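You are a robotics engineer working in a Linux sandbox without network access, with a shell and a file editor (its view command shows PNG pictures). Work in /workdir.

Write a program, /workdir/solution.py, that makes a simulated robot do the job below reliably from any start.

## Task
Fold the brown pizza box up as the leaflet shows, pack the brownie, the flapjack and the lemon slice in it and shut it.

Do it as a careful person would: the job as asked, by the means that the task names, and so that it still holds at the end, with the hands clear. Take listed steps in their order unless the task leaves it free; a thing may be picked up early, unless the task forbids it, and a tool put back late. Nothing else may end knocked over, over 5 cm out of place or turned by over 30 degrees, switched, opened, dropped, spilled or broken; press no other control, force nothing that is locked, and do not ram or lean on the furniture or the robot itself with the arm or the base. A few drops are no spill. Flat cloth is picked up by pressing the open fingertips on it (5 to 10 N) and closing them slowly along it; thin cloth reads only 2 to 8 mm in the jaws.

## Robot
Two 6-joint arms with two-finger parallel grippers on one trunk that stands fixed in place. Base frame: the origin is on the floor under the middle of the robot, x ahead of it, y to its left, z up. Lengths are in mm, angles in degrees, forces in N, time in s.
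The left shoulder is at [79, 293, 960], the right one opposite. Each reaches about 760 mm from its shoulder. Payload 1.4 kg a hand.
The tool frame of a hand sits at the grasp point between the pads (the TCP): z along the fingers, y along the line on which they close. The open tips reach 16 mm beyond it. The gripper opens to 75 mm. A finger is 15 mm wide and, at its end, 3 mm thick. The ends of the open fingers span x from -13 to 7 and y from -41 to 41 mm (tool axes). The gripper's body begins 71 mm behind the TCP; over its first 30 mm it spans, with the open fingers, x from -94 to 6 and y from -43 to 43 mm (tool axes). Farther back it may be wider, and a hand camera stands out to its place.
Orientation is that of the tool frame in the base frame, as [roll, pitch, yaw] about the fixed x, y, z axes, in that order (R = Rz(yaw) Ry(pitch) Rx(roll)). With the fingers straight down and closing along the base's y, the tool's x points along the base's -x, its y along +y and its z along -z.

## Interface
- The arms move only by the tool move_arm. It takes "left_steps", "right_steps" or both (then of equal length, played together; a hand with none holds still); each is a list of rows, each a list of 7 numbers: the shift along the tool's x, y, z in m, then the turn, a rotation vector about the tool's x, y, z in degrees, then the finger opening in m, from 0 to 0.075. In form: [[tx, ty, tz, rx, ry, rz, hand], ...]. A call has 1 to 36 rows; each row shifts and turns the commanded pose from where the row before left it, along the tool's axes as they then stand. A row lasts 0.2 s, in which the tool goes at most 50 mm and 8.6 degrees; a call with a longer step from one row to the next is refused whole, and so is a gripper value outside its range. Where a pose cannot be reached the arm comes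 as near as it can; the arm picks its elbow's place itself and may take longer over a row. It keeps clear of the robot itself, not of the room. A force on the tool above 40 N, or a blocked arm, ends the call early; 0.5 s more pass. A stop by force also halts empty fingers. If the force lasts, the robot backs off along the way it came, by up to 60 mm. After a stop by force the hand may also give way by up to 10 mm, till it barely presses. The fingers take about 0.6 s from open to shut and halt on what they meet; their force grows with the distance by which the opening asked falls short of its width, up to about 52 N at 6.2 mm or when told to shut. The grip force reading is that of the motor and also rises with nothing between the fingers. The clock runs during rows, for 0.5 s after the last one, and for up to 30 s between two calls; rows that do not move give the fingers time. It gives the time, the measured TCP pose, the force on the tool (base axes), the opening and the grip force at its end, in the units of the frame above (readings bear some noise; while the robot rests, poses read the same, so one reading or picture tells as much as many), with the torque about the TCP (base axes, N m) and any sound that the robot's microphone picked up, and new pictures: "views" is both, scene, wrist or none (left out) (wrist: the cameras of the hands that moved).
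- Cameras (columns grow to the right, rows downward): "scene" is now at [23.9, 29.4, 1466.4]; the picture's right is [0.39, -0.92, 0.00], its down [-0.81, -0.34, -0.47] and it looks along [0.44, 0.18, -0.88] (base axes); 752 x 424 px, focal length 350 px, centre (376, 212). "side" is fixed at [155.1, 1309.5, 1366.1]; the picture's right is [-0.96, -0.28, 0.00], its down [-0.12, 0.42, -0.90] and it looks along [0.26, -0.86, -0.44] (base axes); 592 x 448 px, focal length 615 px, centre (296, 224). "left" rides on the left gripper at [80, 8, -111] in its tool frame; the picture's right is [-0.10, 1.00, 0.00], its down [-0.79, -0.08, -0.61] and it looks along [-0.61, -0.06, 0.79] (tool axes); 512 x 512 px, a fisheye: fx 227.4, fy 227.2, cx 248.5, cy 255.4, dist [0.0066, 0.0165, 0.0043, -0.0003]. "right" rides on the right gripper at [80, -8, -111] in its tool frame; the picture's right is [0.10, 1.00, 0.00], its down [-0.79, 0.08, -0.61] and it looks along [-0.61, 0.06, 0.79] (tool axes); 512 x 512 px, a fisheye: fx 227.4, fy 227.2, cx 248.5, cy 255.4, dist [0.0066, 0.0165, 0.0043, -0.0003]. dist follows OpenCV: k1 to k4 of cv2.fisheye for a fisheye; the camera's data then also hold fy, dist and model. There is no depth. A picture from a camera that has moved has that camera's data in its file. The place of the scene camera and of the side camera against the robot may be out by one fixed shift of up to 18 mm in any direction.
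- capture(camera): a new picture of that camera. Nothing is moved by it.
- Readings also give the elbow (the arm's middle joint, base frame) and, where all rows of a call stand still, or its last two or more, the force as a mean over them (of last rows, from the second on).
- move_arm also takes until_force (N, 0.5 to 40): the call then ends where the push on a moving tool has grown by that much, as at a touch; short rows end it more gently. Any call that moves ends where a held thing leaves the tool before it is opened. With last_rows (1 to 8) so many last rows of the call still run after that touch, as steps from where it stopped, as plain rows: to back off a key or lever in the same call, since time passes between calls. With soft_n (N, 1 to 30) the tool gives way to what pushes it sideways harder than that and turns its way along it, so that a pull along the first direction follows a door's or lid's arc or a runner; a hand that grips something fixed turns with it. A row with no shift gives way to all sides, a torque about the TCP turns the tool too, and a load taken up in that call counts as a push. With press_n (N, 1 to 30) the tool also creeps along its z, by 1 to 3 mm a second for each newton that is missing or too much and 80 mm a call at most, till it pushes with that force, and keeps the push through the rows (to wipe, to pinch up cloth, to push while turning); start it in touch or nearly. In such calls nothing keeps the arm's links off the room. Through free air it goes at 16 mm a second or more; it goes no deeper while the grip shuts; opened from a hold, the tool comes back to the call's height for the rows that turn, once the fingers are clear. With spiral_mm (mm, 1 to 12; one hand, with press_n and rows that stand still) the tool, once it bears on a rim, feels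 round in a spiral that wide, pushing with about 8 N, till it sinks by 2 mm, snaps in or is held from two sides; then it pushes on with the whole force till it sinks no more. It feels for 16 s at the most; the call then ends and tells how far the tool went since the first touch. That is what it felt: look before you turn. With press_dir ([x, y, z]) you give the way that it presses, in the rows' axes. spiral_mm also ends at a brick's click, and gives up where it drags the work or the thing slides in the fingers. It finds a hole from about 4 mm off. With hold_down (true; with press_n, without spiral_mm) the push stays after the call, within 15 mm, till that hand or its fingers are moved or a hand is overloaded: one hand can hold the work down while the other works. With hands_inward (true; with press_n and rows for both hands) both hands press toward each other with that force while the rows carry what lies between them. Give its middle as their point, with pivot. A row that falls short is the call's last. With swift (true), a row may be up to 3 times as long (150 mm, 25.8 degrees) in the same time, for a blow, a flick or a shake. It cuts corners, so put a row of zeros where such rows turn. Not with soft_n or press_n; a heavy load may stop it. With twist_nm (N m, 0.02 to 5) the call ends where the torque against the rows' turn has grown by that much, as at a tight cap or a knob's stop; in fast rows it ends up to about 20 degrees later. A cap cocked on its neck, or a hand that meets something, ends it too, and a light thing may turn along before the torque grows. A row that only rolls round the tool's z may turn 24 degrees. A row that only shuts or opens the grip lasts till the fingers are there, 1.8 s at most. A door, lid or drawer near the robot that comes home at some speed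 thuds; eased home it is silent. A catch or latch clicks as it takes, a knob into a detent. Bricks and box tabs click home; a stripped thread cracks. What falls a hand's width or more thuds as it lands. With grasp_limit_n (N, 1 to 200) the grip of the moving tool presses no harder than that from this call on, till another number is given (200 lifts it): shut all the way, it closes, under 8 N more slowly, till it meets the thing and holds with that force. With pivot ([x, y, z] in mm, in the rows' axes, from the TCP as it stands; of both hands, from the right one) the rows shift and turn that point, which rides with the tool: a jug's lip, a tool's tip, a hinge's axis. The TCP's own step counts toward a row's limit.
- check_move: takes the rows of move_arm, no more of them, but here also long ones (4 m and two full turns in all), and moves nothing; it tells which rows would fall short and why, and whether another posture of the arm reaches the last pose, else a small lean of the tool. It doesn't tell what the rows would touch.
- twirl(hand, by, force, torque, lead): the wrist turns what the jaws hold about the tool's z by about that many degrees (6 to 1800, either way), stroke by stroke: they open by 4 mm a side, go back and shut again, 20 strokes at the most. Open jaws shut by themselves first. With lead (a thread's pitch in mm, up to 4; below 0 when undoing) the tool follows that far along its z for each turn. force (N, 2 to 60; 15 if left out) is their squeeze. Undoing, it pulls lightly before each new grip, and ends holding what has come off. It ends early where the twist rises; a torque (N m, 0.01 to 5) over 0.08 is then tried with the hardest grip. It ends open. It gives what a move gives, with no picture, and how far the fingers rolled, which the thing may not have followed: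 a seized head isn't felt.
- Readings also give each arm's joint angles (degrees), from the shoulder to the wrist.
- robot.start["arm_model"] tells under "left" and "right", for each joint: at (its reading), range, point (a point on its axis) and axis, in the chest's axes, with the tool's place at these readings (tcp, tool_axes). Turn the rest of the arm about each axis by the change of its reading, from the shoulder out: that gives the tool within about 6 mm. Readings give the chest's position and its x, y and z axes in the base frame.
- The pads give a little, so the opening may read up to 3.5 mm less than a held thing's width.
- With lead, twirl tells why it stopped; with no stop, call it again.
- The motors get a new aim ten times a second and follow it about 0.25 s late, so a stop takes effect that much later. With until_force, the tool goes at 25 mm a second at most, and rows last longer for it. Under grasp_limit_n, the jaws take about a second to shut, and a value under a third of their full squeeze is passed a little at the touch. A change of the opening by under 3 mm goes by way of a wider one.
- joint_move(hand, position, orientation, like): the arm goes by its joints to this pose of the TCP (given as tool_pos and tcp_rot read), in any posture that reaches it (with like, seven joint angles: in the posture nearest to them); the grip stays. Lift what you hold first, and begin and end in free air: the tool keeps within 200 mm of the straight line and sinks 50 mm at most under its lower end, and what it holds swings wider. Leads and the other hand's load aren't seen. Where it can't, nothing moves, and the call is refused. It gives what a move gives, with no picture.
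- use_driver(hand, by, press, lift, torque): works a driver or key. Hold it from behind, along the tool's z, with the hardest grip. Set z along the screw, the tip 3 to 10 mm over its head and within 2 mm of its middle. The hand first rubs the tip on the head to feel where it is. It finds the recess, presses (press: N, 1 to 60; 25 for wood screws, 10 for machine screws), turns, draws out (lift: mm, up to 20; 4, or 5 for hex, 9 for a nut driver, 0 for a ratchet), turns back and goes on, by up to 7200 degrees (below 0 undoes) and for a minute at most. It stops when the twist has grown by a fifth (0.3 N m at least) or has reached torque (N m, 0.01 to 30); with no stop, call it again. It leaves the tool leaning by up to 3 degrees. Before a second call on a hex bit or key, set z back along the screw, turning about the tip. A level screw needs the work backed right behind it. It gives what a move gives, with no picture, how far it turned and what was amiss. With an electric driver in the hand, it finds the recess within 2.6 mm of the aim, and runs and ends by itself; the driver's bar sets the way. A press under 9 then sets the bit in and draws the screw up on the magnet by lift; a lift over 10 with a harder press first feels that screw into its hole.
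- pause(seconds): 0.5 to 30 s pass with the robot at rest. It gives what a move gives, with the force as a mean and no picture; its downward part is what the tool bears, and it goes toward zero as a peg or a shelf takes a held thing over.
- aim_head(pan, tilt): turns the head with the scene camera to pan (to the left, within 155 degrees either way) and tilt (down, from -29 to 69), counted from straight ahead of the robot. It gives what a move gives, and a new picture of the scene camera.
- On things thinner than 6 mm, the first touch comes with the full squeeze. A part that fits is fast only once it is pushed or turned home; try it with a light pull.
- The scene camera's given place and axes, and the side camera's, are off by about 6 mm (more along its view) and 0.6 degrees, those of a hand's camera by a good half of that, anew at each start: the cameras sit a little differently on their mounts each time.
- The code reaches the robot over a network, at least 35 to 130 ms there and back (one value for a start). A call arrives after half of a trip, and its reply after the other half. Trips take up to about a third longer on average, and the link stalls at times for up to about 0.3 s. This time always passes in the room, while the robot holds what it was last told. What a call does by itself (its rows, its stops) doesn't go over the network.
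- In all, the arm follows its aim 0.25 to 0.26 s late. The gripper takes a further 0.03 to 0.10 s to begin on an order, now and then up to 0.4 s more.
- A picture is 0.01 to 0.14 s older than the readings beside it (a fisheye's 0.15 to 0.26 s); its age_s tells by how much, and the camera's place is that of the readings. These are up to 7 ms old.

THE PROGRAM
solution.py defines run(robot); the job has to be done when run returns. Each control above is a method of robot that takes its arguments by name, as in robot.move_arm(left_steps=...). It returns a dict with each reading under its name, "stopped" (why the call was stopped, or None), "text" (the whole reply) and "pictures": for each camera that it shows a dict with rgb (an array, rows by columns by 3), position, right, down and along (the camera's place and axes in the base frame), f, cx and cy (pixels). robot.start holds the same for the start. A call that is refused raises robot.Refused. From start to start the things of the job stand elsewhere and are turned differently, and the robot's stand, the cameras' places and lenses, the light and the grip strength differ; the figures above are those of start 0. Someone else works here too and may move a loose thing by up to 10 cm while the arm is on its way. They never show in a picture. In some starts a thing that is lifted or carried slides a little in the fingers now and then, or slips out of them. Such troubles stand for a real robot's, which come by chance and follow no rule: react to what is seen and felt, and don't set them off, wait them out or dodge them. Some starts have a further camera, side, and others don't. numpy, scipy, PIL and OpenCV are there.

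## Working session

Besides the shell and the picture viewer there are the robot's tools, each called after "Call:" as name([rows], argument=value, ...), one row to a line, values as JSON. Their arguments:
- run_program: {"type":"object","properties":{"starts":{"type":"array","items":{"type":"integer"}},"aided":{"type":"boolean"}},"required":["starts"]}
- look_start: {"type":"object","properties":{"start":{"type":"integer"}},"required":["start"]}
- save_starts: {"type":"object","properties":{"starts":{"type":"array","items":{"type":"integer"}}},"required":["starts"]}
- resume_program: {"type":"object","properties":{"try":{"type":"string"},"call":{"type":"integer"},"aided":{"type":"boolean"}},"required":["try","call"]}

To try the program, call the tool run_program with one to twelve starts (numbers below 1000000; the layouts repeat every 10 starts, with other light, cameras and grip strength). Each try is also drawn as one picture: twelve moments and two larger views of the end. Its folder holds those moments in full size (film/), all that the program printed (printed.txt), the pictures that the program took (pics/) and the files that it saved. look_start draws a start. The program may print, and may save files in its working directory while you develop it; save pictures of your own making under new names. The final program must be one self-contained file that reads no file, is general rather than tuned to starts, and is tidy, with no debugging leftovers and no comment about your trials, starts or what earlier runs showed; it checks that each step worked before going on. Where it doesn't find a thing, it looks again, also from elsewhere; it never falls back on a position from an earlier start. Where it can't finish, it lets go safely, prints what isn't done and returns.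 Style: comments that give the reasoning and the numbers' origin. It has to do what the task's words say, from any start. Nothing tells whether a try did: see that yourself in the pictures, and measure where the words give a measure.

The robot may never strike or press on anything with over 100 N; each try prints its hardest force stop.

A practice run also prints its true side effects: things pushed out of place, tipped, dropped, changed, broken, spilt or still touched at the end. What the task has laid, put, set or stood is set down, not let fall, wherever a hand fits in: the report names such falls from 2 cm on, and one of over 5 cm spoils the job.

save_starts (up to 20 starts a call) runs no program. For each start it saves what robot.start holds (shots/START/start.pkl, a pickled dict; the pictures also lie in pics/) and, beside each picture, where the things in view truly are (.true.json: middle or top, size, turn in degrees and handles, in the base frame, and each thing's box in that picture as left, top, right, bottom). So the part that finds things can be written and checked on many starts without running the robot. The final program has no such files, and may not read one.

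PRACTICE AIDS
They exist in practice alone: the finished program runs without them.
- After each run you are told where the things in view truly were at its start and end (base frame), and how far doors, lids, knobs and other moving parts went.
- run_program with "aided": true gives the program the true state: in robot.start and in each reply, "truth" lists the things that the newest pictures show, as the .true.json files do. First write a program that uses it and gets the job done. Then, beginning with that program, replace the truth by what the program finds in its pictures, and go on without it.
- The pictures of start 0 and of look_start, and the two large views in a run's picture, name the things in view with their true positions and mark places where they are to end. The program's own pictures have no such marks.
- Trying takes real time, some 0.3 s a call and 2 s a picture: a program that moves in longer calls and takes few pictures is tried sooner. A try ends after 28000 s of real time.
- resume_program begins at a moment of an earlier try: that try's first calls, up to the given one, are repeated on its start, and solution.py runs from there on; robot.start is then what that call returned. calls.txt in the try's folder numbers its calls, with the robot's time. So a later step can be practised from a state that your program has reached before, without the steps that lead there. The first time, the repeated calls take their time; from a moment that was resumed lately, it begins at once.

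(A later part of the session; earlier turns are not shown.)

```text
truly, at the start (base frame, mm): brown pizza box middle [492.0, 44.0, 741.0], turned 18.0 degrees; brownie middle [371.0, -211.0, 750.0], turned 83.0 degrees; brown pizza box inside top [492.0, 46.0, 743.0], turned 18.0 degrees; flapjack middle [484.0, -273.0, 750.0], turned -77.0 degrees; lemon slice middle [611.0, -240.0, 750.0], turned 16.0 degrees; brown pizza box left back ear middle [342.0, 124.0, 741.0], turned to 0.0 degrees (shut 90.0, open 0.0); brown pizza box left side middle [380.0, 7.0, 741.0], turned to 0.0 degrees (shut 90.0, open 0.0); brown pizza box left lid wing middle [314.0, 243.0, 741.0], turned to 0.0 degrees (shut 90.0, open 0.0); brown pizza box back wall middle [454.0, 161.0, 741.0], turned to -0.0 degrees (shut 90.0, open 0.0); brown pizza box left front ear middle [418.0, -109.0, 741.0], turned to -0.0 degrees (shut 90.0, open 0.0); brown pizza box lid middle [417.0, 273.0, 741.0], turned to 0.0 degrees (shut 90.0, open 0.0); brown pizza box inner wall middle [549.0, -130.0, 741.0], turned to -0.0 degrees (shut 90.0, open 0.0); brown pizza box wall top middle [540.0, -102.0, 741.0], turned to -0.0 degrees (shut 90.0, open 0.0); brown pizza box front wall middle [531.0, -73.0, 741.0], turned to -0.0 degrees (shut 90.0, open 0.0); brown pizza box right back ear middle [567.0, 197.0, 741.0], turned to 0.0 degrees (shut 90.0, open 0.0); brown pizza box right side middle [605.0, 81.0, 741.0], turned to 0.0 degrees (shut 90.0, open 0.0)
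truly, at the end (base frame, mm): brown pizza box middle [432.0, 89.0, 741.0], turned 7.0 degrees; brownie middle [417.0, 151.0, 753.0], turned 0.0 degrees; brown pizza box inside top [432.0, 90.0, 743.0], turned 7.0 degrees; flapjack middle [412.0, 37.0, 753.0], turned 9.0 degrees; lemon slice middle [421.0, 93.0, 753.0], turned 6.0 degrees; brown pizza box left back ear middle [360.0, 174.0, 768.0], turned to 90.0 degrees (shut 90.0, open 0.0); brown pizza box back wall middle [421.0, 185.0, 768.0], turned to 89.3 degrees (shut 90.0, open 0.0); brown pizza box right back ear middle [484.0, 189.0, 768.0], turned to 89.6 degrees (shut 90.0, open 0.0); brown pizza box lid middle [432.0, 94.0, 791.0], turned to 92.7 degrees (shut 90.0, open 0.0); brown pizza box left lid wing middle [345.0, 82.0, 770.0], turned to 89.1 degrees (shut 90.0, open 0.0); brown pizza box left side middle [341.0, 78.0, 768.0], turned to 89.5 degrees (shut 90.0, open 0.0); brown pizza box right lid wing middle [519.0, 102.0, 770.0], turned to 88.1 degrees (shut 90.0, open 0.0); brown pizza box right side middle [524.0, 99.0, 768.0], turned to 89.5 degrees (shut 90.0, open 0.0); brown pizza box wall top middle [443.0, -4.0, 795.0], turned to 81.8 degrees (shut 90.0, open 0.0); brown pizza box left front ear middle [381.0, -11.0, 768.0], turned to 89.6 degrees (shut 90.0, open 0.0); brown pizza box lid flap middle [442.0, 3.0, 766.0], turned to 87.4 degrees (shut 90.0, open 0.0)
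truly, parts that move: brown pizza box left back ear turns from 90 (shut) to 0 (open) degrees: 0 at the start, -22.3 to 157.5 on the way, 90 at the end; brown pizza box left side turns from 90 (shut) to 0 (open) degrees: 0 at the start, 0 to 144.3 on the way, 89.5 at the end; brown pizza box left lid wing turns from 90 (shut) to 0 (open) degrees: 0 at the start, -0.1 to 151.7 on the way, 89.1 at the end; brown pizza box back wall turns from 90 (shut) to 0 (open) degrees: -0 at the start, -1 to 90.5 on the way, 89.3 at the end; brown pizza box left front ear turns from 90 (shut) to 0 (open) degrees: -0 at the start, -22.4 to 155.4 on the way, 89.6 at the end; brown pizza box lid turns from 90 (shut) to 0 (open) degrees: 0 at the start, -1.3 to 92.7 on the way, 92.7 at the end; brown pizza box inner wall turns from 90 (shut) to 0 (open) degrees: -0 at the start, -0.8 to 110 on the way, 97.4 at the end; brown pizza box wall top turns from 90 (shut) to 0 (open) degrees: -0 at the start, -0.5 to 97.6 on the way, 81.8 at the end
folding the lid's wing: the fingers did not get the card
folding the lid's flap: the fingers did not get the card
folding the lid's flap: the fingers did not get the card
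folding the lid's flap: the fingers did not get the card
folding the lid's flap: the fingers did not get the card
folding the lid's flap: the fingers did not get the card
packing the flapjack: a move was cut short: stopped in row 17 (right hand): the held thing left the tool; the commanded pose is now the measured one
The box is folded, packed and shut.

start 51: the program ran to its end; ended at 1173 s after 522 calls; force stops 1, the hardest at 40 N; side effects: none; picture: runs/077_start51/film.png
truly, at the start (base frame, mm): brown pizza box middle [496.0, 136.0, 741.0], turned 2.0 degrees; brownie middle [418.0, -224.0, 750.0], turned 92.0 degrees; brown pizza box inside top [496.0, 137.0, 743.0], turned 2.0 degrees; flapjack middle [545.0, -190.0, 750.0], turned 36.0 degrees; lemon slice middle [711.0, -198.0, 750.0], turned 18.0 degrees; brown pizza box left side middle [378.0, 132.0, 741.0], turned to 0.0 degrees (shut 90.0, open 0.0); brown pizza box left front ear middle [381.0, 10.0, 741.0], turned to -0.0 degrees (shut 90.0, open 0.0); brown pizza box left back ear middle [374.0, 255.0, 741.0], turned to 0.0 degrees (shut 90.0, open 0.0); brown pizza box inner wall middle [501.0, -47.0, 741.0], turned to -0.0 degrees (shut 90.0, open 0.0); brown pizza box front wall middle [499.0, 13.0, 741.0], turned to -0.0 degrees (shut 90.0, open 0.0); brown pizza box wall top middle [500.0, -17.0, 741.0], turned to -0.0 degrees (shut 90.0, open 0.0); brown pizza box back wall middle [492.0, 259.0, 741.0], turned to -0.0 degrees (shut 90.0, open 0.0); brown pizza box left lid wing middle [381.0, 377.0, 741.0], turned to 0.0 degrees (shut 90.0, open 0.0); brown pizza box right side middle [614.0, 139.0, 741.0], turned to 0.0 degrees (shut 90.0, open 0.0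); brown pizza box right front ear middle [617.0, 17.0, 741.0], turned to -0.0 degrees (shut 90.0, open 0.0); brown pizza box lid middle [489.0, 377.0, 741.0], turned to 0.0 degrees (shut 90.0, open 0.0)
truly, at the end (base frame, mm): brown pizza box middle [440.0, 88.0, 741.0], turned 5.0 degrees; brownie middle [429.0, 149.0, 753.0], turned 2.0 degrees; brown pizza box inside top [440.0, 89.0, 743.0], turned 5.0 degrees; flapjack middle [435.0, 40.0, 753.0], turned 7.0 degrees; lemon slice middle [425.0, 94.0, 753.0], turned 5.0 degrees; brown pizza box left back ear middle [370.0, 175.0, 768.0], turned to 89.6 degrees (shut 90.0, open 0.0); brown pizza box back wall middle [431.0, 184.0, 768.0], turned to 89.7 degrees (shut 90.0, open 0.0); brown pizza box right back ear middle [494.0, 186.0, 768.0], turned to 89.6 degrees (shut 90.0, open 0.0); brown pizza box lid middle [440.0, 93.0, 791.0], turned to 92.4 degrees (shut 90.0, open 0.0); brown pizza box left lid wing middle [353.0, 82.0, 770.0], turned to 89.9 degrees (shut 90.0, open 0.0); brown pizza box left side middle [349.0, 79.0, 768.0], turned to 89.5 degrees (shut 90.0, open 0.0); brown pizza box right lid wing middle [527.0, 98.0, 770.0], turned to 89.2 degrees (shut 90.0, open 0.0); brown pizza box right side middle [532.0, 96.0, 768.0], turned to 89.5 degrees (shut 90.0, open 0.0); brown pizza box wall top middle [449.0, -5.0, 795.0], turned to 79.4 degrees (shut 90.0, open 0.0); brown pizza box left front ear middle [386.0, -11.0, 768.0], turned to 89.6 degrees (shut 90.0, open 0.0); brown pizza box lid flap middle [448.0, 2.0, 766.0], turned to 87.8 degrees (shut 90.0, open 0.0)
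truly, parts that move: brown pizza box left side turns from 90 (shut) to 0 (open) degrees: 0 at the start, 0 to 142.1 on the way, 89.5 at the end; brown pizza box left front ear turns from 90 (shut) to 0 (open) degrees: -0 at the start, -16.1 to 145.5 on the way, 89.6 at the end; brown pizza box left back ear turns from 90 (shut) to 0 (open) degrees: 0 at the start, -16 to 156 on the way, 89.6 at the end; brown pizza box inner wall turns from 90 (shut) to 0 (open) degrees: -0 at the start, -0.6 to 110.8 on the way, 99.7 at the end; brown pizza box front wall turns from 90 (shut) to 0 (open) degrees: -0 at the start, -0.5 to 90.7 on the way, 89.6 at the end; brown pizza box wall top turns from 90 (shut) to 0 (open) degrees: -0 at the start, -0.3 to 98.2 on the way, 79.4 at the end; brown pizza box back wall turns from 90 (shut) to 0 (open) degrees: -0 at the start, -2.5 to 90.5 on the way, 89.7 at the end; brown pizza box left lid wing turns from 90 (shut) to 0 (open) degrees: 0 at the start, -0.6 to 153.8 on the way, 89.9 at the end
folding the ears in: a move was cut short: stopped in row 6 (right hand): the force on the tool passed its limit at 40 N (the readings are from after the stop); the commanded pose is now the measured one
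locking the front wall: INDUCED up
folding the lid's wing: the fingers did not get the card
The box is folded, packed and shut.

start 52: the program ran to its end; ended at 1311 s after 589 calls; force stops 0; side effects: none; picture: runs/077_start52/film.png
truly, at the start (base frame, mm): brown pizza box middle [497.0, 46.0, 741.0], turned 17.0 degrees; brownie middle [374.0, -317.0, 750.0], turned 42.0 degrees; brown pizza box inside top [497.0, 48.0, 743.0], turned 17.0 degrees; flapjack middle [518.0, -269.0, 750.0], turned 28.0 degrees; lemon slice middle [666.0, -298.0, 750.0], turned 90.0 degrees; brown pizza box left side middle [384.0, 12.0, 741.0], turned to 0.0 degrees (shut 90.0, open 0.0); brown pizza box left back ear middle [349.0, 129.0, 741.0], turned to 0.0 degrees (shut 90.0, open 0.0); brown pizza box left front ear middle [420.0, -105.0, 741.0], turned to -0.0 degrees (shut 90.0, open 0.0); brown pizza box left lid wing middle [324.0, 249.0, 741.0], turned to 0.0 degrees (shut 90.0, open 0.0); brown pizza box back wall middle [462.0, 164.0, 741.0], turned to -0.0 degrees (shut 90.0, open 0.0); brown pizza box inner wall middle [550.0, -129.0, 741.0], turned to -0.0 degrees (shut 90.0, open 0.0); brown pizza box wall top middle [541.0, -101.0, 741.0], turned to -0.0 degrees (shut 90.0, open 0.0); brown pizza box front wall middle [533.0, -72.0, 741.0], turned to -0.0 degrees (shut 90.0, open 0.0); brown pizza box lid middle [428.0, 277.0, 741.0], turned to 0.0 degrees (shut 90.0, open 0.0); brown pizza box right side middle [611.0, 80.0, 741.0], turned to 0.0 degrees (shut 90.0, open 0.0); brown pizza box right back ear middle [575.0, 197.0, 741.0], turned to 0.0 degrees (shut 90.0, open 0.0)
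truly, at the end (base frame, mm): brown pizza box middle [424.0, 82.0, 741.0], turned 4.0 degrees; brownie middle [414.0, 27.0, 753.0], turned 6.0 degrees; brown pizza box inside top [424.0, 84.0, 743.0], turned 4.0 degrees; flapjack middle [413.0, 143.0, 753.0], turned 1.0 degrees; lemon slice middle [407.0, 81.0, 753.0], turned 4.0 degrees; brown pizza box left back ear middle [355.0, 170.0, 768.0], turned to 90.9 degrees (shut 90.0, open 0.0); brown pizza box back wall middle [417.0, 179.0, 768.0], turned to 89.4 degrees (shut 90.0, open 0.0); brown pizza box right back ear middle [479.0, 180.0, 768.0], turned to 89.6 degrees (shut 90.0, open 0.0); brown pizza box lid middle [423.0, 88.0, 791.0], turned to 92.6 degrees (shut 90.0, open 0.0); brown pizza box left lid wing middle [336.0, 79.0, 770.0], turned to 88.9 degrees (shut 90.0, open 0.0); brown pizza box left side middle [332.0, 76.0, 768.0], turned to 89.6 degrees (shut 90.0, open 0.0); brown pizza box right lid wing middle [511.0, 91.0, 770.0], turned to 89.4 degrees (shut 90.0, open 0.0); brown pizza box right side middle [515.0, 89.0, 768.0], turned to 89.5 degrees (shut 90.0, open 0.0); brown pizza box wall top middle [430.0, -11.0, 795.0], turned to 80.6 degrees (shut 90.0, open 0.0); brown pizza box left front ear middle [368.0, -15.0, 768.0], turned to 89.6 degrees (shut 90.0, open 0.0); brown pizza box lid flap middle [430.0, -4.0, 766.0], turned to 87.5 degrees (shut 90.0, open 0.0)
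truly, parts that move: brown pizza box left side turns from 90 (shut) to 0 (open) degrees: 0 at the start, 0 to 145.6 on the way, 89.6 at the end; brown pizza box left back ear turns from 90 (shut) to 0 (open) degrees: 0 at the start, -25.9 to 158.6 on the way, 90.9 at the end; brown pizza box left front ear turns from 90 (shut) to 0 (open) degrees: -0 at the start, -25.9 to 154.2 on the way, 89.6 at the end; brown pizza box left lid wing turns from 90 (shut) to 0 (open) degrees: 0 at the start, -0.6 to 152.1 on the way, 88.9 at the end; brown pizza box back wall turns from 90 (shut) to 0 (open) degrees: -0 at the start, -0.6 to 90.5 on the way, 89.4 at the end; brown pizza box inner wall turns from 90 (shut) to 0 (open) degrees: -0 at the start, -7.1 to 109.9 on the way, 98.5 at the end; brown pizza box wall top turns from 90 (shut) to 0 (open) degrees: -0 at the start, -0.8 to 98 on the way, 80.6 at the end; brown pizza box front wall turns from 90 (shut) to 0 (open) degrees: -0 at the start, -1 to 90.5 on the way, 89.5 at the end
locking the front wall: the front would not come up
locking the front wall: INDUCED 60.0
packing the flapjack: the fingers did not get the flapjack across its width
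The box is folded, packed and shut.

start 53: the program ran to its end; ended at 1168 s after 541 calls; force stops 0; side effects: none; picture: runs/077_start53/film.png
truly, at the start (base frame, mm): brown pizza box middle [457.0, 71.0, 741.0], turned 22.0 degrees; brownie middle [300.0, -272.0, 750.0], turned 165.0 degrees; brown pizza box inside top [456.0, 73.0, 743.0], turned 22.0 degrees; flapjack middle [467.0, -188.0, 750.0], turned -166.0 degrees; lemon slice middle [460.0, -303.0, 750.0], turned -168.0 degrees; brown pizza box left back ear middle [301.0, 140.0, 741.0], turned to 0.0 degrees (shut 90.0, open 0.0); brown pizza box left side middle [348.0, 26.0, 741.0], turned to 0.0 degrees (shut 90.0, open 0.0); brown pizza box back wall middle [410.0, 185.0, 741.0], turned to -0.0 degrees (shut 90.0, open 0.0); brown pizza box left front ear middle [394.0, -87.0, 741.0], turned to -0.0 degrees (shut 90.0, open 0.0); brown pizza box left lid wing middle [264.0, 257.0, 741.0], turned to 0.0 degrees (shut 90.0, open 0.0); brown pizza box lid middle [365.0, 294.0, 741.0], turned to 0.0 degrees (shut 90.0, open 0.0); brown pizza box front wall middle [504.0, -43.0, 741.0], turned to -0.0 degrees (shut 90.0, open 0.0); brown pizza box right back ear middle [520.0, 230.0, 741.0], turned to 0.0 degrees (shut 90.0, open 0.0); brown pizza box right side middle [566.0, 116.0, 741.0], turned to 0.0 degrees (shut 90.0, open 0.0); brown pizza box wall top middle [515.0, -70.0, 741.0], turned to -0.0 degrees (shut 90.0, open 0.0); brown pizza box inner wall middle [526.0, -98.0, 741.0], turned to -0.0 degrees (shut 90.0, open 0.0)
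truly, at the end (base frame, mm): brown pizza box middle [431.0, 74.0, 741.0], turned 4.0 degrees; brownie middle [423.0, 80.0, 753.0], turned -176.0 degrees; brown pizza box inside top [431.0, 76.0, 743.0], turned 4.0 degrees; flapjack middle [422.0, 134.0, 753.0], turned -179.0 degrees; lemon slice middle [421.0, 23.0, 753.0], turned -175.0 degrees; brown pizza box left back ear middle [363.0, 163.0, 768.0], turned to 90.4 degrees (shut 90.0, open 0.0); brown pizza box back wall middle [425.0, 171.0, 768.0], turned to 88.5 degrees (shut 90.0, open 0.0); brown pizza box right back ear middle [488.0, 171.0, 768.0], turned to 89.5 degrees (shut 90.0, open 0.0); brown pizza box lid middle [431.0, 81.0, 791.0], turned to 93.6 degrees (shut 90.0, open 0.0); brown pizza box left lid wing middle [344.0, 73.0, 770.0], turned to 88.9 degrees (shut 90.0, open 0.0); brown pizza box left side middle [340.0, 69.0, 768.0], turned to 89.6 degrees (shut 90.0, open 0.0); brown pizza box right lid wing middle [518.0, 83.0, 770.0], turned to 89.5 degrees (shut 90.0, open 0.0); brown pizza box right side middle [523.0, 80.0, 768.0], turned to 89.6 degrees (shut 90.0, open 0.0); brown pizza box wall top middle [437.0, -19.0, 795.0], turned to 80.2 degrees (shut 90.0, open 0.0); brown pizza box left front ear middle [375.0, -23.0, 768.0], turned to 89.6 degrees (shut 90.0, open 0.0); brown pizza box lid flap middle [436.0, -11.0, 766.0], turned to 86.4 degrees (shut 90.0, open 0.0)
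truly, parts that move: brown pizza box left back ear turns from 90 (shut) to 0 (open) degrees: 0 at the start, -27 to 159.2 on the way, 90.4 at the end; brown pizza box left side turns from 90 (shut) to 0 (open) degrees: 0 at the start, 0 to 146 on the way, 89.6 at the end; brown pizza box back wall turns from 90 (shut) to 0 (open) degrees: -0 at the start, -2.4 to 90.5 on the way, 88.5 at the end; brown pizza box left front ear turns from 90 (shut) to 0 (open) degrees: -0 at the start, -27.1 to 141.6 on the way, 89.6 at the end; brown pizza box left lid wing turns from 90 (shut) to 0 (open) degrees: 0 at the start, -0.4 to 154.3 on the way, 88.9 at the end; brown pizza box lid turns from 90 (shut) to 0 (open) degrees: 0 at the start, -1.2 to 93.6 on the way, 93.6 at the end; brown pizza box front wall turns from 90 (shut) to 0 (open) degrees: -0 at the start, -1.3 to 90.4 on the way, 89.6 at the end; brown pizza box right back ear turns from 90 (shut) to 0 (open) degrees: 0 at the start, -18.6 to 147.9 on the way, 89.5 at the end
locking the front wall: the front would not come up
locking the front wall: INDUCED 90.0
The box is folded, packed and shut.

start 57: the program ran to its end; ended at 1241 s after 557 calls; force stops 1, the hardest at 40 N; side effects: none; picture: runs/077_start57/film.png
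truly, at the start (base frame, mm): brown pizza box middle [444.0, 280.0, 741.0], turned 12.0 degrees; brownie middle [331.0, -145.0, 750.0], turned -84.0 degrees; brown pizza box inside top [444.0, 282.0, 743.0], turned 12.0 degrees; flapjack middle [580.0, -145.0, 750.0], turned -82.0 degrees; lemon slice middle [432.0, -47.0, 750.0], turned 159.0 degrees; brown pizza box left side middle [329.0, 255.0, 741.0], turned to 0.0 degrees (shut 90.0, open 0.0); brown pizza box left front ear middle [355.0, 136.0, 741.0], turned to -0.0 degrees (shut 90.0, open 0.0); brown pizza box front wall middle [470.0, 160.0, 741.0], turned to -0.0 degrees (shut 90.0, open 0.0); brown pizza box wall top middle [476.0, 130.0, 741.0], turned to -0.0 degrees (shut 90.0, open 0.0); brown pizza box left back ear middle [303.0, 375.0, 741.0], turned to 0.0 degrees (shut 90.0, open 0.0); brown pizza box inner wall middle [483.0, 102.0, 741.0], turned to -0.0 degrees (shut 90.0, open 0.0); brown pizza box back wall middle [419.0, 401.0, 741.0], turned to -0.0 degrees (shut 90.0, open 0.0); brown pizza box right side middle [560.0, 305.0, 741.0], turned to 0.0 degrees (shut 90.0, open 0.0); brown pizza box right front ear middle [585.0, 185.0, 741.0], turned to -0.0 degrees (shut 90.0, open 0.0); brown pizza box left lid wing middle [288.0, 497.0, 741.0], turned to 0.0 degrees (shut 90.0, open 0.0); brown pizza box right back ear middle [534.0, 425.0, 741.0], turned to 0.0 degrees (shut 90.0, open 0.0)
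truly, at the end (base frame, mm): brown pizza box middle [415.0, 83.0, 741.0], turned 5.0 degrees; brownie middle [407.0, 33.0, 753.0], turned -174.0 degrees; brown pizza box inside top [415.0, 85.0, 743.0], turned 5.0 degrees; flapjack middle [404.0, 88.0, 753.0], turned -175.0 degrees; lemon slice middle [397.0, 144.0, 753.0], turned -178.0 degrees; brown pizza box left back ear middle [345.0, 170.0, 768.0], turned to 91.4 degrees (shut 90.0, open 0.0); brown pizza box back wall middle [406.0, 180.0, 768.0], turned to 89.3 degrees (shut 90.0, open 0.0); brown pizza box right back ear middle [469.0, 182.0, 768.0], turned to 89.6 degrees (shut 90.0, open 0.0); brown pizza box lid middle [415.0, 89.0, 791.0], turned to 92.8 degrees (shut 90.0, open 0.0); brown pizza box left lid wing middle [328.0, 78.0, 770.0], turned to 89.1 degrees (shut 90.0, open 0.0); brown pizza box left side middle [324.0, 75.0, 768.0], turned to 89.6 degrees (shut 90.0, open 0.0); brown pizza box right lid wing middle [502.0, 94.0, 770.0], turned to 89.6 degrees (shut 90.0, open 0.0); brown pizza box right side middle [507.0, 92.0, 768.0], turned to 89.5 degrees (shut 90.0, open 0.0); brown pizza box wall top middle [424.0, -10.0, 795.0], turned to 79.6 degrees (shut 90.0, open 0.0); brown pizza box left front ear middle [362.0, -15.0, 768.0], turned to 89.6 degrees (shut 90.0, open 0.0); brown pizza box lid flap middle [423.0, -2.0, 766.0], turned to 87.3 degrees (shut 90.0, open 0.0)
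truly, parts that move: brown pizza box left side turns from 90 (shut) to 0 (open) degrees: 0 at the start, 0 to 143.2 on the way, 89.6 at the end; brown pizza box left front ear turns from 90 (shut) to 0 (open) degrees: -0 at the start, -19.4 to 147.6 on the way, 89.6 at the end; brown pizza box front wall turns from 90 (shut) to 0 (open) degrees: -0 at the start, -0.1 to 90.4 on the way, 89.6 at the end; brown pizza box wall top turns from 90 (shut) to 0 (open) degrees: -0 at the start, -0.2 to 96.8 on the way, 79.6 at the end; brown pizza box left back ear turns from 90 (shut) to 0 (open) degrees: 0 at the start, -19.4 to 159 on the way, 91.4 at the end; brown pizza box inner wall turns from 90 (shut) to 0 (open) degrees: -0 at the start, -1.3 to 108.3 on the way, 99.5 at the end; brown pizza box back wall turns from 90 (shut) to 0 (open) degrees: -0 at the start, -1.2 to 90.5 on the way, 89.3 at the end; brown pizza box right side turns from 90 (shut) to 0 (open) degrees: 0 at the start, 0 to 142 on the way, 89.5 at the end
locking the front wall: the finger went over the inner wall's edge
locking the front wall: INDUCED 150.0
locking the front wall: a move was cut short: stopped in row 8 (right hand): the force on the tool passed its limit at 40 N (the readings are from after the stop); the commanded pose is now the measured one
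The box is folded, packed and shut.

start 58: the program ran to its end; ended at 1154 s after 548 calls; force stops 0; side effects: none; picture: runs/077_start58/film.png
truly, at the start (base frame, mm): brown pizza box middle [457.0, 251.0, 741.0], turned -16.0 degrees; brownie middle [398.0, -256.0, 750.0], turned -160.0 degrees; brown pizza box inside top [457.0, 253.0, 743.0], turned -16.0 degrees; flapjack middle [479.0, -40.0, 750.0], turned 124.0 degrees; lemon slice middle [634.0, -75.0, 750.0], turned -105.0 degrees; brown pizza box left side middle [344.0, 285.0, 741.0], turned to 0.0 degrees (shut 90.0, open 0.0); brown pizza box left front ear middle [309.0, 167.0, 741.0], turned to -0.0 degrees (shut 90.0, open 0.0); brown pizza box front wall middle [422.0, 133.0, 741.0], turned to -0.0 degrees (shut 90.0, open 0.0); brown pizza box wall top middle [414.0, 105.0, 741.0], turned to -0.0 degrees (shut 90.0, open 0.0); brown pizza box inner wall middle [405.0, 76.0, 741.0], turned to -0.0 degrees (shut 90.0, open 0.0); brown pizza box left back ear middle [379.0, 402.0, 741.0], turned to 0.0 degrees (shut 90.0, open 0.0); brown pizza box back wall middle [492.0, 370.0, 741.0], turned to -0.0 degrees (shut 90.0, open 0.0); brown pizza box right side middle [570.0, 218.0, 741.0], turned to 0.0 degrees (shut 90.0, open 0.0); brown pizza box right front ear middle [535.0, 100.0, 741.0], turned to -0.0 degrees (shut 90.0, open 0.0); brown pizza box right back ear middle [605.0, 335.0, 741.0], turned to 0.0 degrees (shut 90.0, open 0.0); brown pizza box left lid wing middle [423.0, 517.0, 741.0], turned to 0.0 degrees (shut 90.0, open 0.0)
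truly, at the end (base frame, mm): brown pizza box middle [413.0, 82.0, 741.0], turned 3.0 degrees; brownie middle [396.0, 144.0, 753.0], turned -179.0 degrees; brown pizza box inside top [413.0, 83.0, 743.0], turned 3.0 degrees; flapjack middle [412.0, 36.0, 753.0], turned -174.0 degrees; lemon slice middle [398.0, 87.0, 753.0], turned -176.0 degrees; brown pizza box left back ear middle [346.0, 172.0, 768.0], turned to 89.6 degrees (shut 90.0, open 0.0); brown pizza box back wall middle [408.0, 178.0, 768.0], turned to 89.2 degrees (shut 90.0, open 0.0); brown pizza box lid middle [413.0, 87.0, 791.0], turned to 92.8 degrees (shut 90.0, open 0.0); brown pizza box right back ear middle [471.0, 178.0, 768.0], turned to 89.6 degrees (shut 90.0, open 0.0); brown pizza box left lid wing middle [326.0, 80.0, 770.0], turned to 88.6 degrees (shut 90.0, open 0.0); brown pizza box left side middle [321.0, 77.0, 768.0], turned to 89.5 degrees (shut 90.0, open 0.0); brown pizza box right lid wing middle [500.0, 89.0, 770.0], turned to 89.4 degrees (shut 90.0, open 0.0); brown pizza box right side middle [505.0, 86.0, 768.0], turned to 89.5 degrees (shut 90.0, open 0.0); brown pizza box wall top middle [418.0, -12.0, 795.0], turned to 84.4 degrees (shut 90.0, open 0.0); brown pizza box left front ear middle [355.0, -15.0, 768.0], turned to 89.6 degrees (shut 90.0, open 0.0); brown pizza box lid flap middle [417.0, -4.0, 766.0], turned to 87.2 degrees (shut 90.0, open 0.0)
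truly, parts that move: brown pizza box left side turns from 90 (shut) to 0 (open) degrees: 0 at the start, 0 to 145.4 on the way, 89.5 at the end; brown pizza box left front ear turns from 90 (shut) to 0 (open) degrees: -0 at the start, -25.4 to 154.4 on the way, 89.6 at the end; brown pizza box front wall turns from 90 (shut) to 0 (open) degrees: -0 at the start, -0 to 90.4 on the way, 89.5 at the end; brown pizza box wall top turns from 90 (shut) to 0 (open) degrees: -0 at the start, -0.3 to 97.2 on the way, 84.4 at the end; brown pizza box inner wall turns from 90 (shut) to 0 (open) degrees: -0 at the start, -1 to 109.3 on the way, 94.8 at the end; brown pizza box left back ear turns from 90 (shut) to 0 (open) degrees: 0 at the start, -25.3 to 152.7 on the way, 89.6 at the end; brown pizza box back wall turns from 90 (shut) to 0 (open) degrees: -0 at the start, -2.5 to 90.5 on the way, 89.2 at the end; brown pizza box right side turns from 90 (shut) to 0 (open) degrees: 0 at the start, 0 to 144.1 on the way, 89.5 at the end
locking the front wall: the finger went over the inner wall's edge
shutting the lid: INDUCED half
The box is folded, packed and shut.

start 50: the program ran to its end; ended at 1174 s after 554 calls; force stops 1, the hardest at 40 N; side effects: none; picture: runs/077_start50/film.png
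truly, at the start (base frame, mm): brown pizza box middle [458.0, 228.0, 741.0], turned -4.0 degrees; brownie middle [405.0, -169.0, 750.0], turned -7.0 degrees; brown pizza box inside top [458.0, 230.0, 743.0], turned -4.0 degrees; flapjack middle [408.0, -67.0, 750.0], turned -80.0 degrees; lemon slice middle [685.0, -143.0, 750.0], turned 64.0 degrees; brown pizza box left side middle [340.0, 236.0, 741.0], turned to 0.0 degrees (shut 90.0, open 0.0); brown pizza box left front ear middle [332.0, 114.0, 741.0], turned to -0.0 degrees (shut 90.0, open 0.0); brown pizza box front wall middle [450.0, 105.0, 741.0], turned to -0.0 degrees (shut 90.0, open 0.0); brown pizza box wall top middle [448.0, 75.0, 741.0], turned to -0.0 degrees (shut 90.0, open 0.0); brown pizza box left back ear middle [349.0, 358.0, 741.0], turned to 0.0 degrees (shut 90.0, open 0.0); brown pizza box inner wall middle [446.0, 46.0, 741.0], turned to -0.0 degrees (shut 90.0, open 0.0); brown pizza box back wall middle [466.0, 351.0, 741.0], turned to -0.0 degrees (shut 90.0, open 0.0); brown pizza box right side middle [576.0, 220.0, 741.0], turned to 0.0 degrees (shut 90.0, open 0.0); brown pizza box right front ear middle [567.0, 98.0, 741.0], turned to -0.0 degrees (shut 90.0, open 0.0); brown pizza box right back ear middle [584.0, 342.0, 741.0], turned to 0.0 degrees (shut 90.0, open 0.0); brown pizza box left lid wing middle [367.0, 480.0, 741.0], turned to 0.0 degrees (shut 90.0, open 0.0)
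truly, at the end (base frame, mm): brown pizza box middle [419.0, 90.0, 741.0], turned 7.0 degrees; brownie middle [391.0, 155.0, 753.0], turned 15.0 degrees; brown pizza box inside top [419.0, 92.0, 743.0], turned 7.0 degrees; flapjack middle [417.0, 41.0, 753.0], turned -171.0 degrees; lemon slice middle [400.0, 76.0, 764.0], turned 9.0 degrees; brown pizza box left back ear middle [346.0, 175.0, 768.0], turned to 89.6 degrees (shut 90.0, open 0.0); brown pizza box back wall middle [407.0, 186.0, 768.0], turned to 89.7 degrees (shut 90.0, open 0.0); brown pizza box right back ear middle [470.0, 191.0, 768.0], turned to 89.6 degrees (shut 90.0, open 0.0); brown pizza box lid middle [419.0, 96.0, 791.0], turned to 92.3 degrees (shut 90.0, open 0.0); brown pizza box left lid wing middle [333.0, 82.0, 770.0], turned to 89.8 degrees (shut 90.0, open 0.0); brown pizza box left side middle [328.0, 79.0, 768.0], turned to 89.5 degrees (shut 90.0, open 0.0); brown pizza box right lid wing middle [506.0, 104.0, 770.0], turned to 89.2 degrees (shut 90.0, open 0.0); brown pizza box right side middle [510.0, 102.0, 768.0], turned to 89.5 degrees (shut 90.0, open 0.0); brown pizza box wall top middle [431.0, -2.0, 795.0], turned to 77.8 degrees (shut 90.0, open 0.0); brown pizza box left front ear middle [369.0, -10.0, 768.0], turned to 89.6 degrees (shut 90.0, open 0.0); brown pizza box inner wall middle [430.0, 1.0, 770.0], turned to 101.3 degrees (shut 90.0, open 0.0)
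truly, parts that move: brown pizza box left side turns from 90 (shut) to 0 (open) degrees: 0 at the start, 0 to 146.3 on the way, 89.5 at the end; brown pizza box left front ear turns from 90 (shut) to 0 (open) degrees: -0 at the start, -27.9 to 141.1 on the way, 89.6 at the end; brown pizza box front wall turns from 90 (shut) to 0 (open) degrees: -0 at the start, -0.1 to 90.4 on the way, 89.6 at the end; brown pizza box wall top turns from 90 (shut) to 0 (open) degrees: -0 at the start, -0.8 to 88.7 on the way, 77.8 at the end; brown pizza box left back ear turns from 90 (shut) to 0 (open) degrees: 0 at the start, -27.8 to 147 on the way, 89.6 at the end; brown pizza box inner wall turns from 90 (shut) to 0 (open) degrees: -0 at the start, -0.9 to 108.4 on the way, 101.3 at the end; brown pizza box back wall turns from 90 (shut) to 0 (open) degrees: -0 at the start, -1.8 to 90.5 on the way, 89.7 at the end; brown pizza box right side turns from 90 (shut) to 0 (open) degrees: 0 at the start, 0 to 143.4 on the way, 89.5 at the end
locking the front wall: the front would not come up
packing the lemon slice: a move was cut short: stopped in row 1 (right hand): the force on the tool passed its limit at 40 N (the readings are from after the stop); the commanded pose is now the measured one
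The box is folded, packed and shut.
```

```bash
cd /workdir; ls; cat sum; cat lg; cat mkall; cat mkfinal; wc -l dev/*.py | tail -50
```

```text
__pycache__
dev
dev_bak_072
dev_bak_075
lg
mk
mkall
mkfinal
pics
runs
shots
solution.py
start0
sum
tmp
#!/bin/bash
cd /workdir; for d in runs/$1_*; do echo "${d#runs/} $(grep MARK $d/log.txt|tail -1 | cut -c9-)"; grep -E '^!!|Failed |Failed:|Error' $d/log.txt | grep -v 'raise Failed' | cut -c1-${2:-150} | uniq -c; done
#!/bin/bash
# lg RUN_start [width] [all]
f=$(ls -d /workdir/runs/*$1* | tail -1)/log.txt
sed "s/  */ /g; s/\[ /[/g; s/ \]/]/g; s/'//g; s/\.0\b//g; s/back ear/be/g; s/front ear/fe/g; s/: / /g" $f | cut -c1-${2:-200}
#!/bin/bash
cd /workdir/dev; ../mk "$@" f_fold.py g_lid.py h_cake.py i_run.py e.py
#!/bin/bash
cd /workdir/dev; cat a_core.py b_box.py c_see.py d_job0.py f_fold.py g_lid.py h_cake.py i_run.py | grep -v '#D$' > ../solution.py
cd ..; python3 -m py_compile solution.py && (python3 -m pyflakes solution.py 2>/dev/null; wc -l solution.py; grep -nE 'LOG|show\(|where\(self|fingers\(self|mark\(|keep\(|versus|gauge' solution.py)
    30 dev/i_run.py
    54 dev/kin.py
    15 dev/kin0.py
    22 dev/o1.py
    37 dev/o10.py
    29 dev/o11.py
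    32 dev/o12.py
    30 dev/o13.py
    15 dev/o14.py
    22 dev/o15.py
    28 dev/o16.py
    17 dev/o17.py
    16 dev/o18.py
    15 dev/o19.py
    66 dev/o2.py
    17 dev/o20.py
    32 dev/o3.py
    14 dev/o4.py
    19 dev/o5.py
    16 dev/o6.py
    17 dev/o7.py
    37 dev/o8.py
    23 dev/o9.py
    67 dev/plan.py
    10 dev/q_.py
     5 dev/sub.py
    14 dev/t1.py
    25 dev/t2.py
    28 dev/t3.py
    12 dev/t4.py
     6 dev/t5.py
     3 dev/t6.py
     8 dev/tr.py
    34 dev/util.py
    12 dev/v0.py
    11 dev/v1.py
    19 dev/v2.py
    11 dev/v3.py
    12 dev/v4.py
     9 dev/v5.py
    27 dev/v6.py
    10 dev/v7.py
    29 dev/v8.py
    11 dev/v9.py
    24 dev/vv.py
    11 dev/w1.py
     7 dev/w2.py
    21 dev/w3.py
    95 dev/z_dev.py
  3151 total
```

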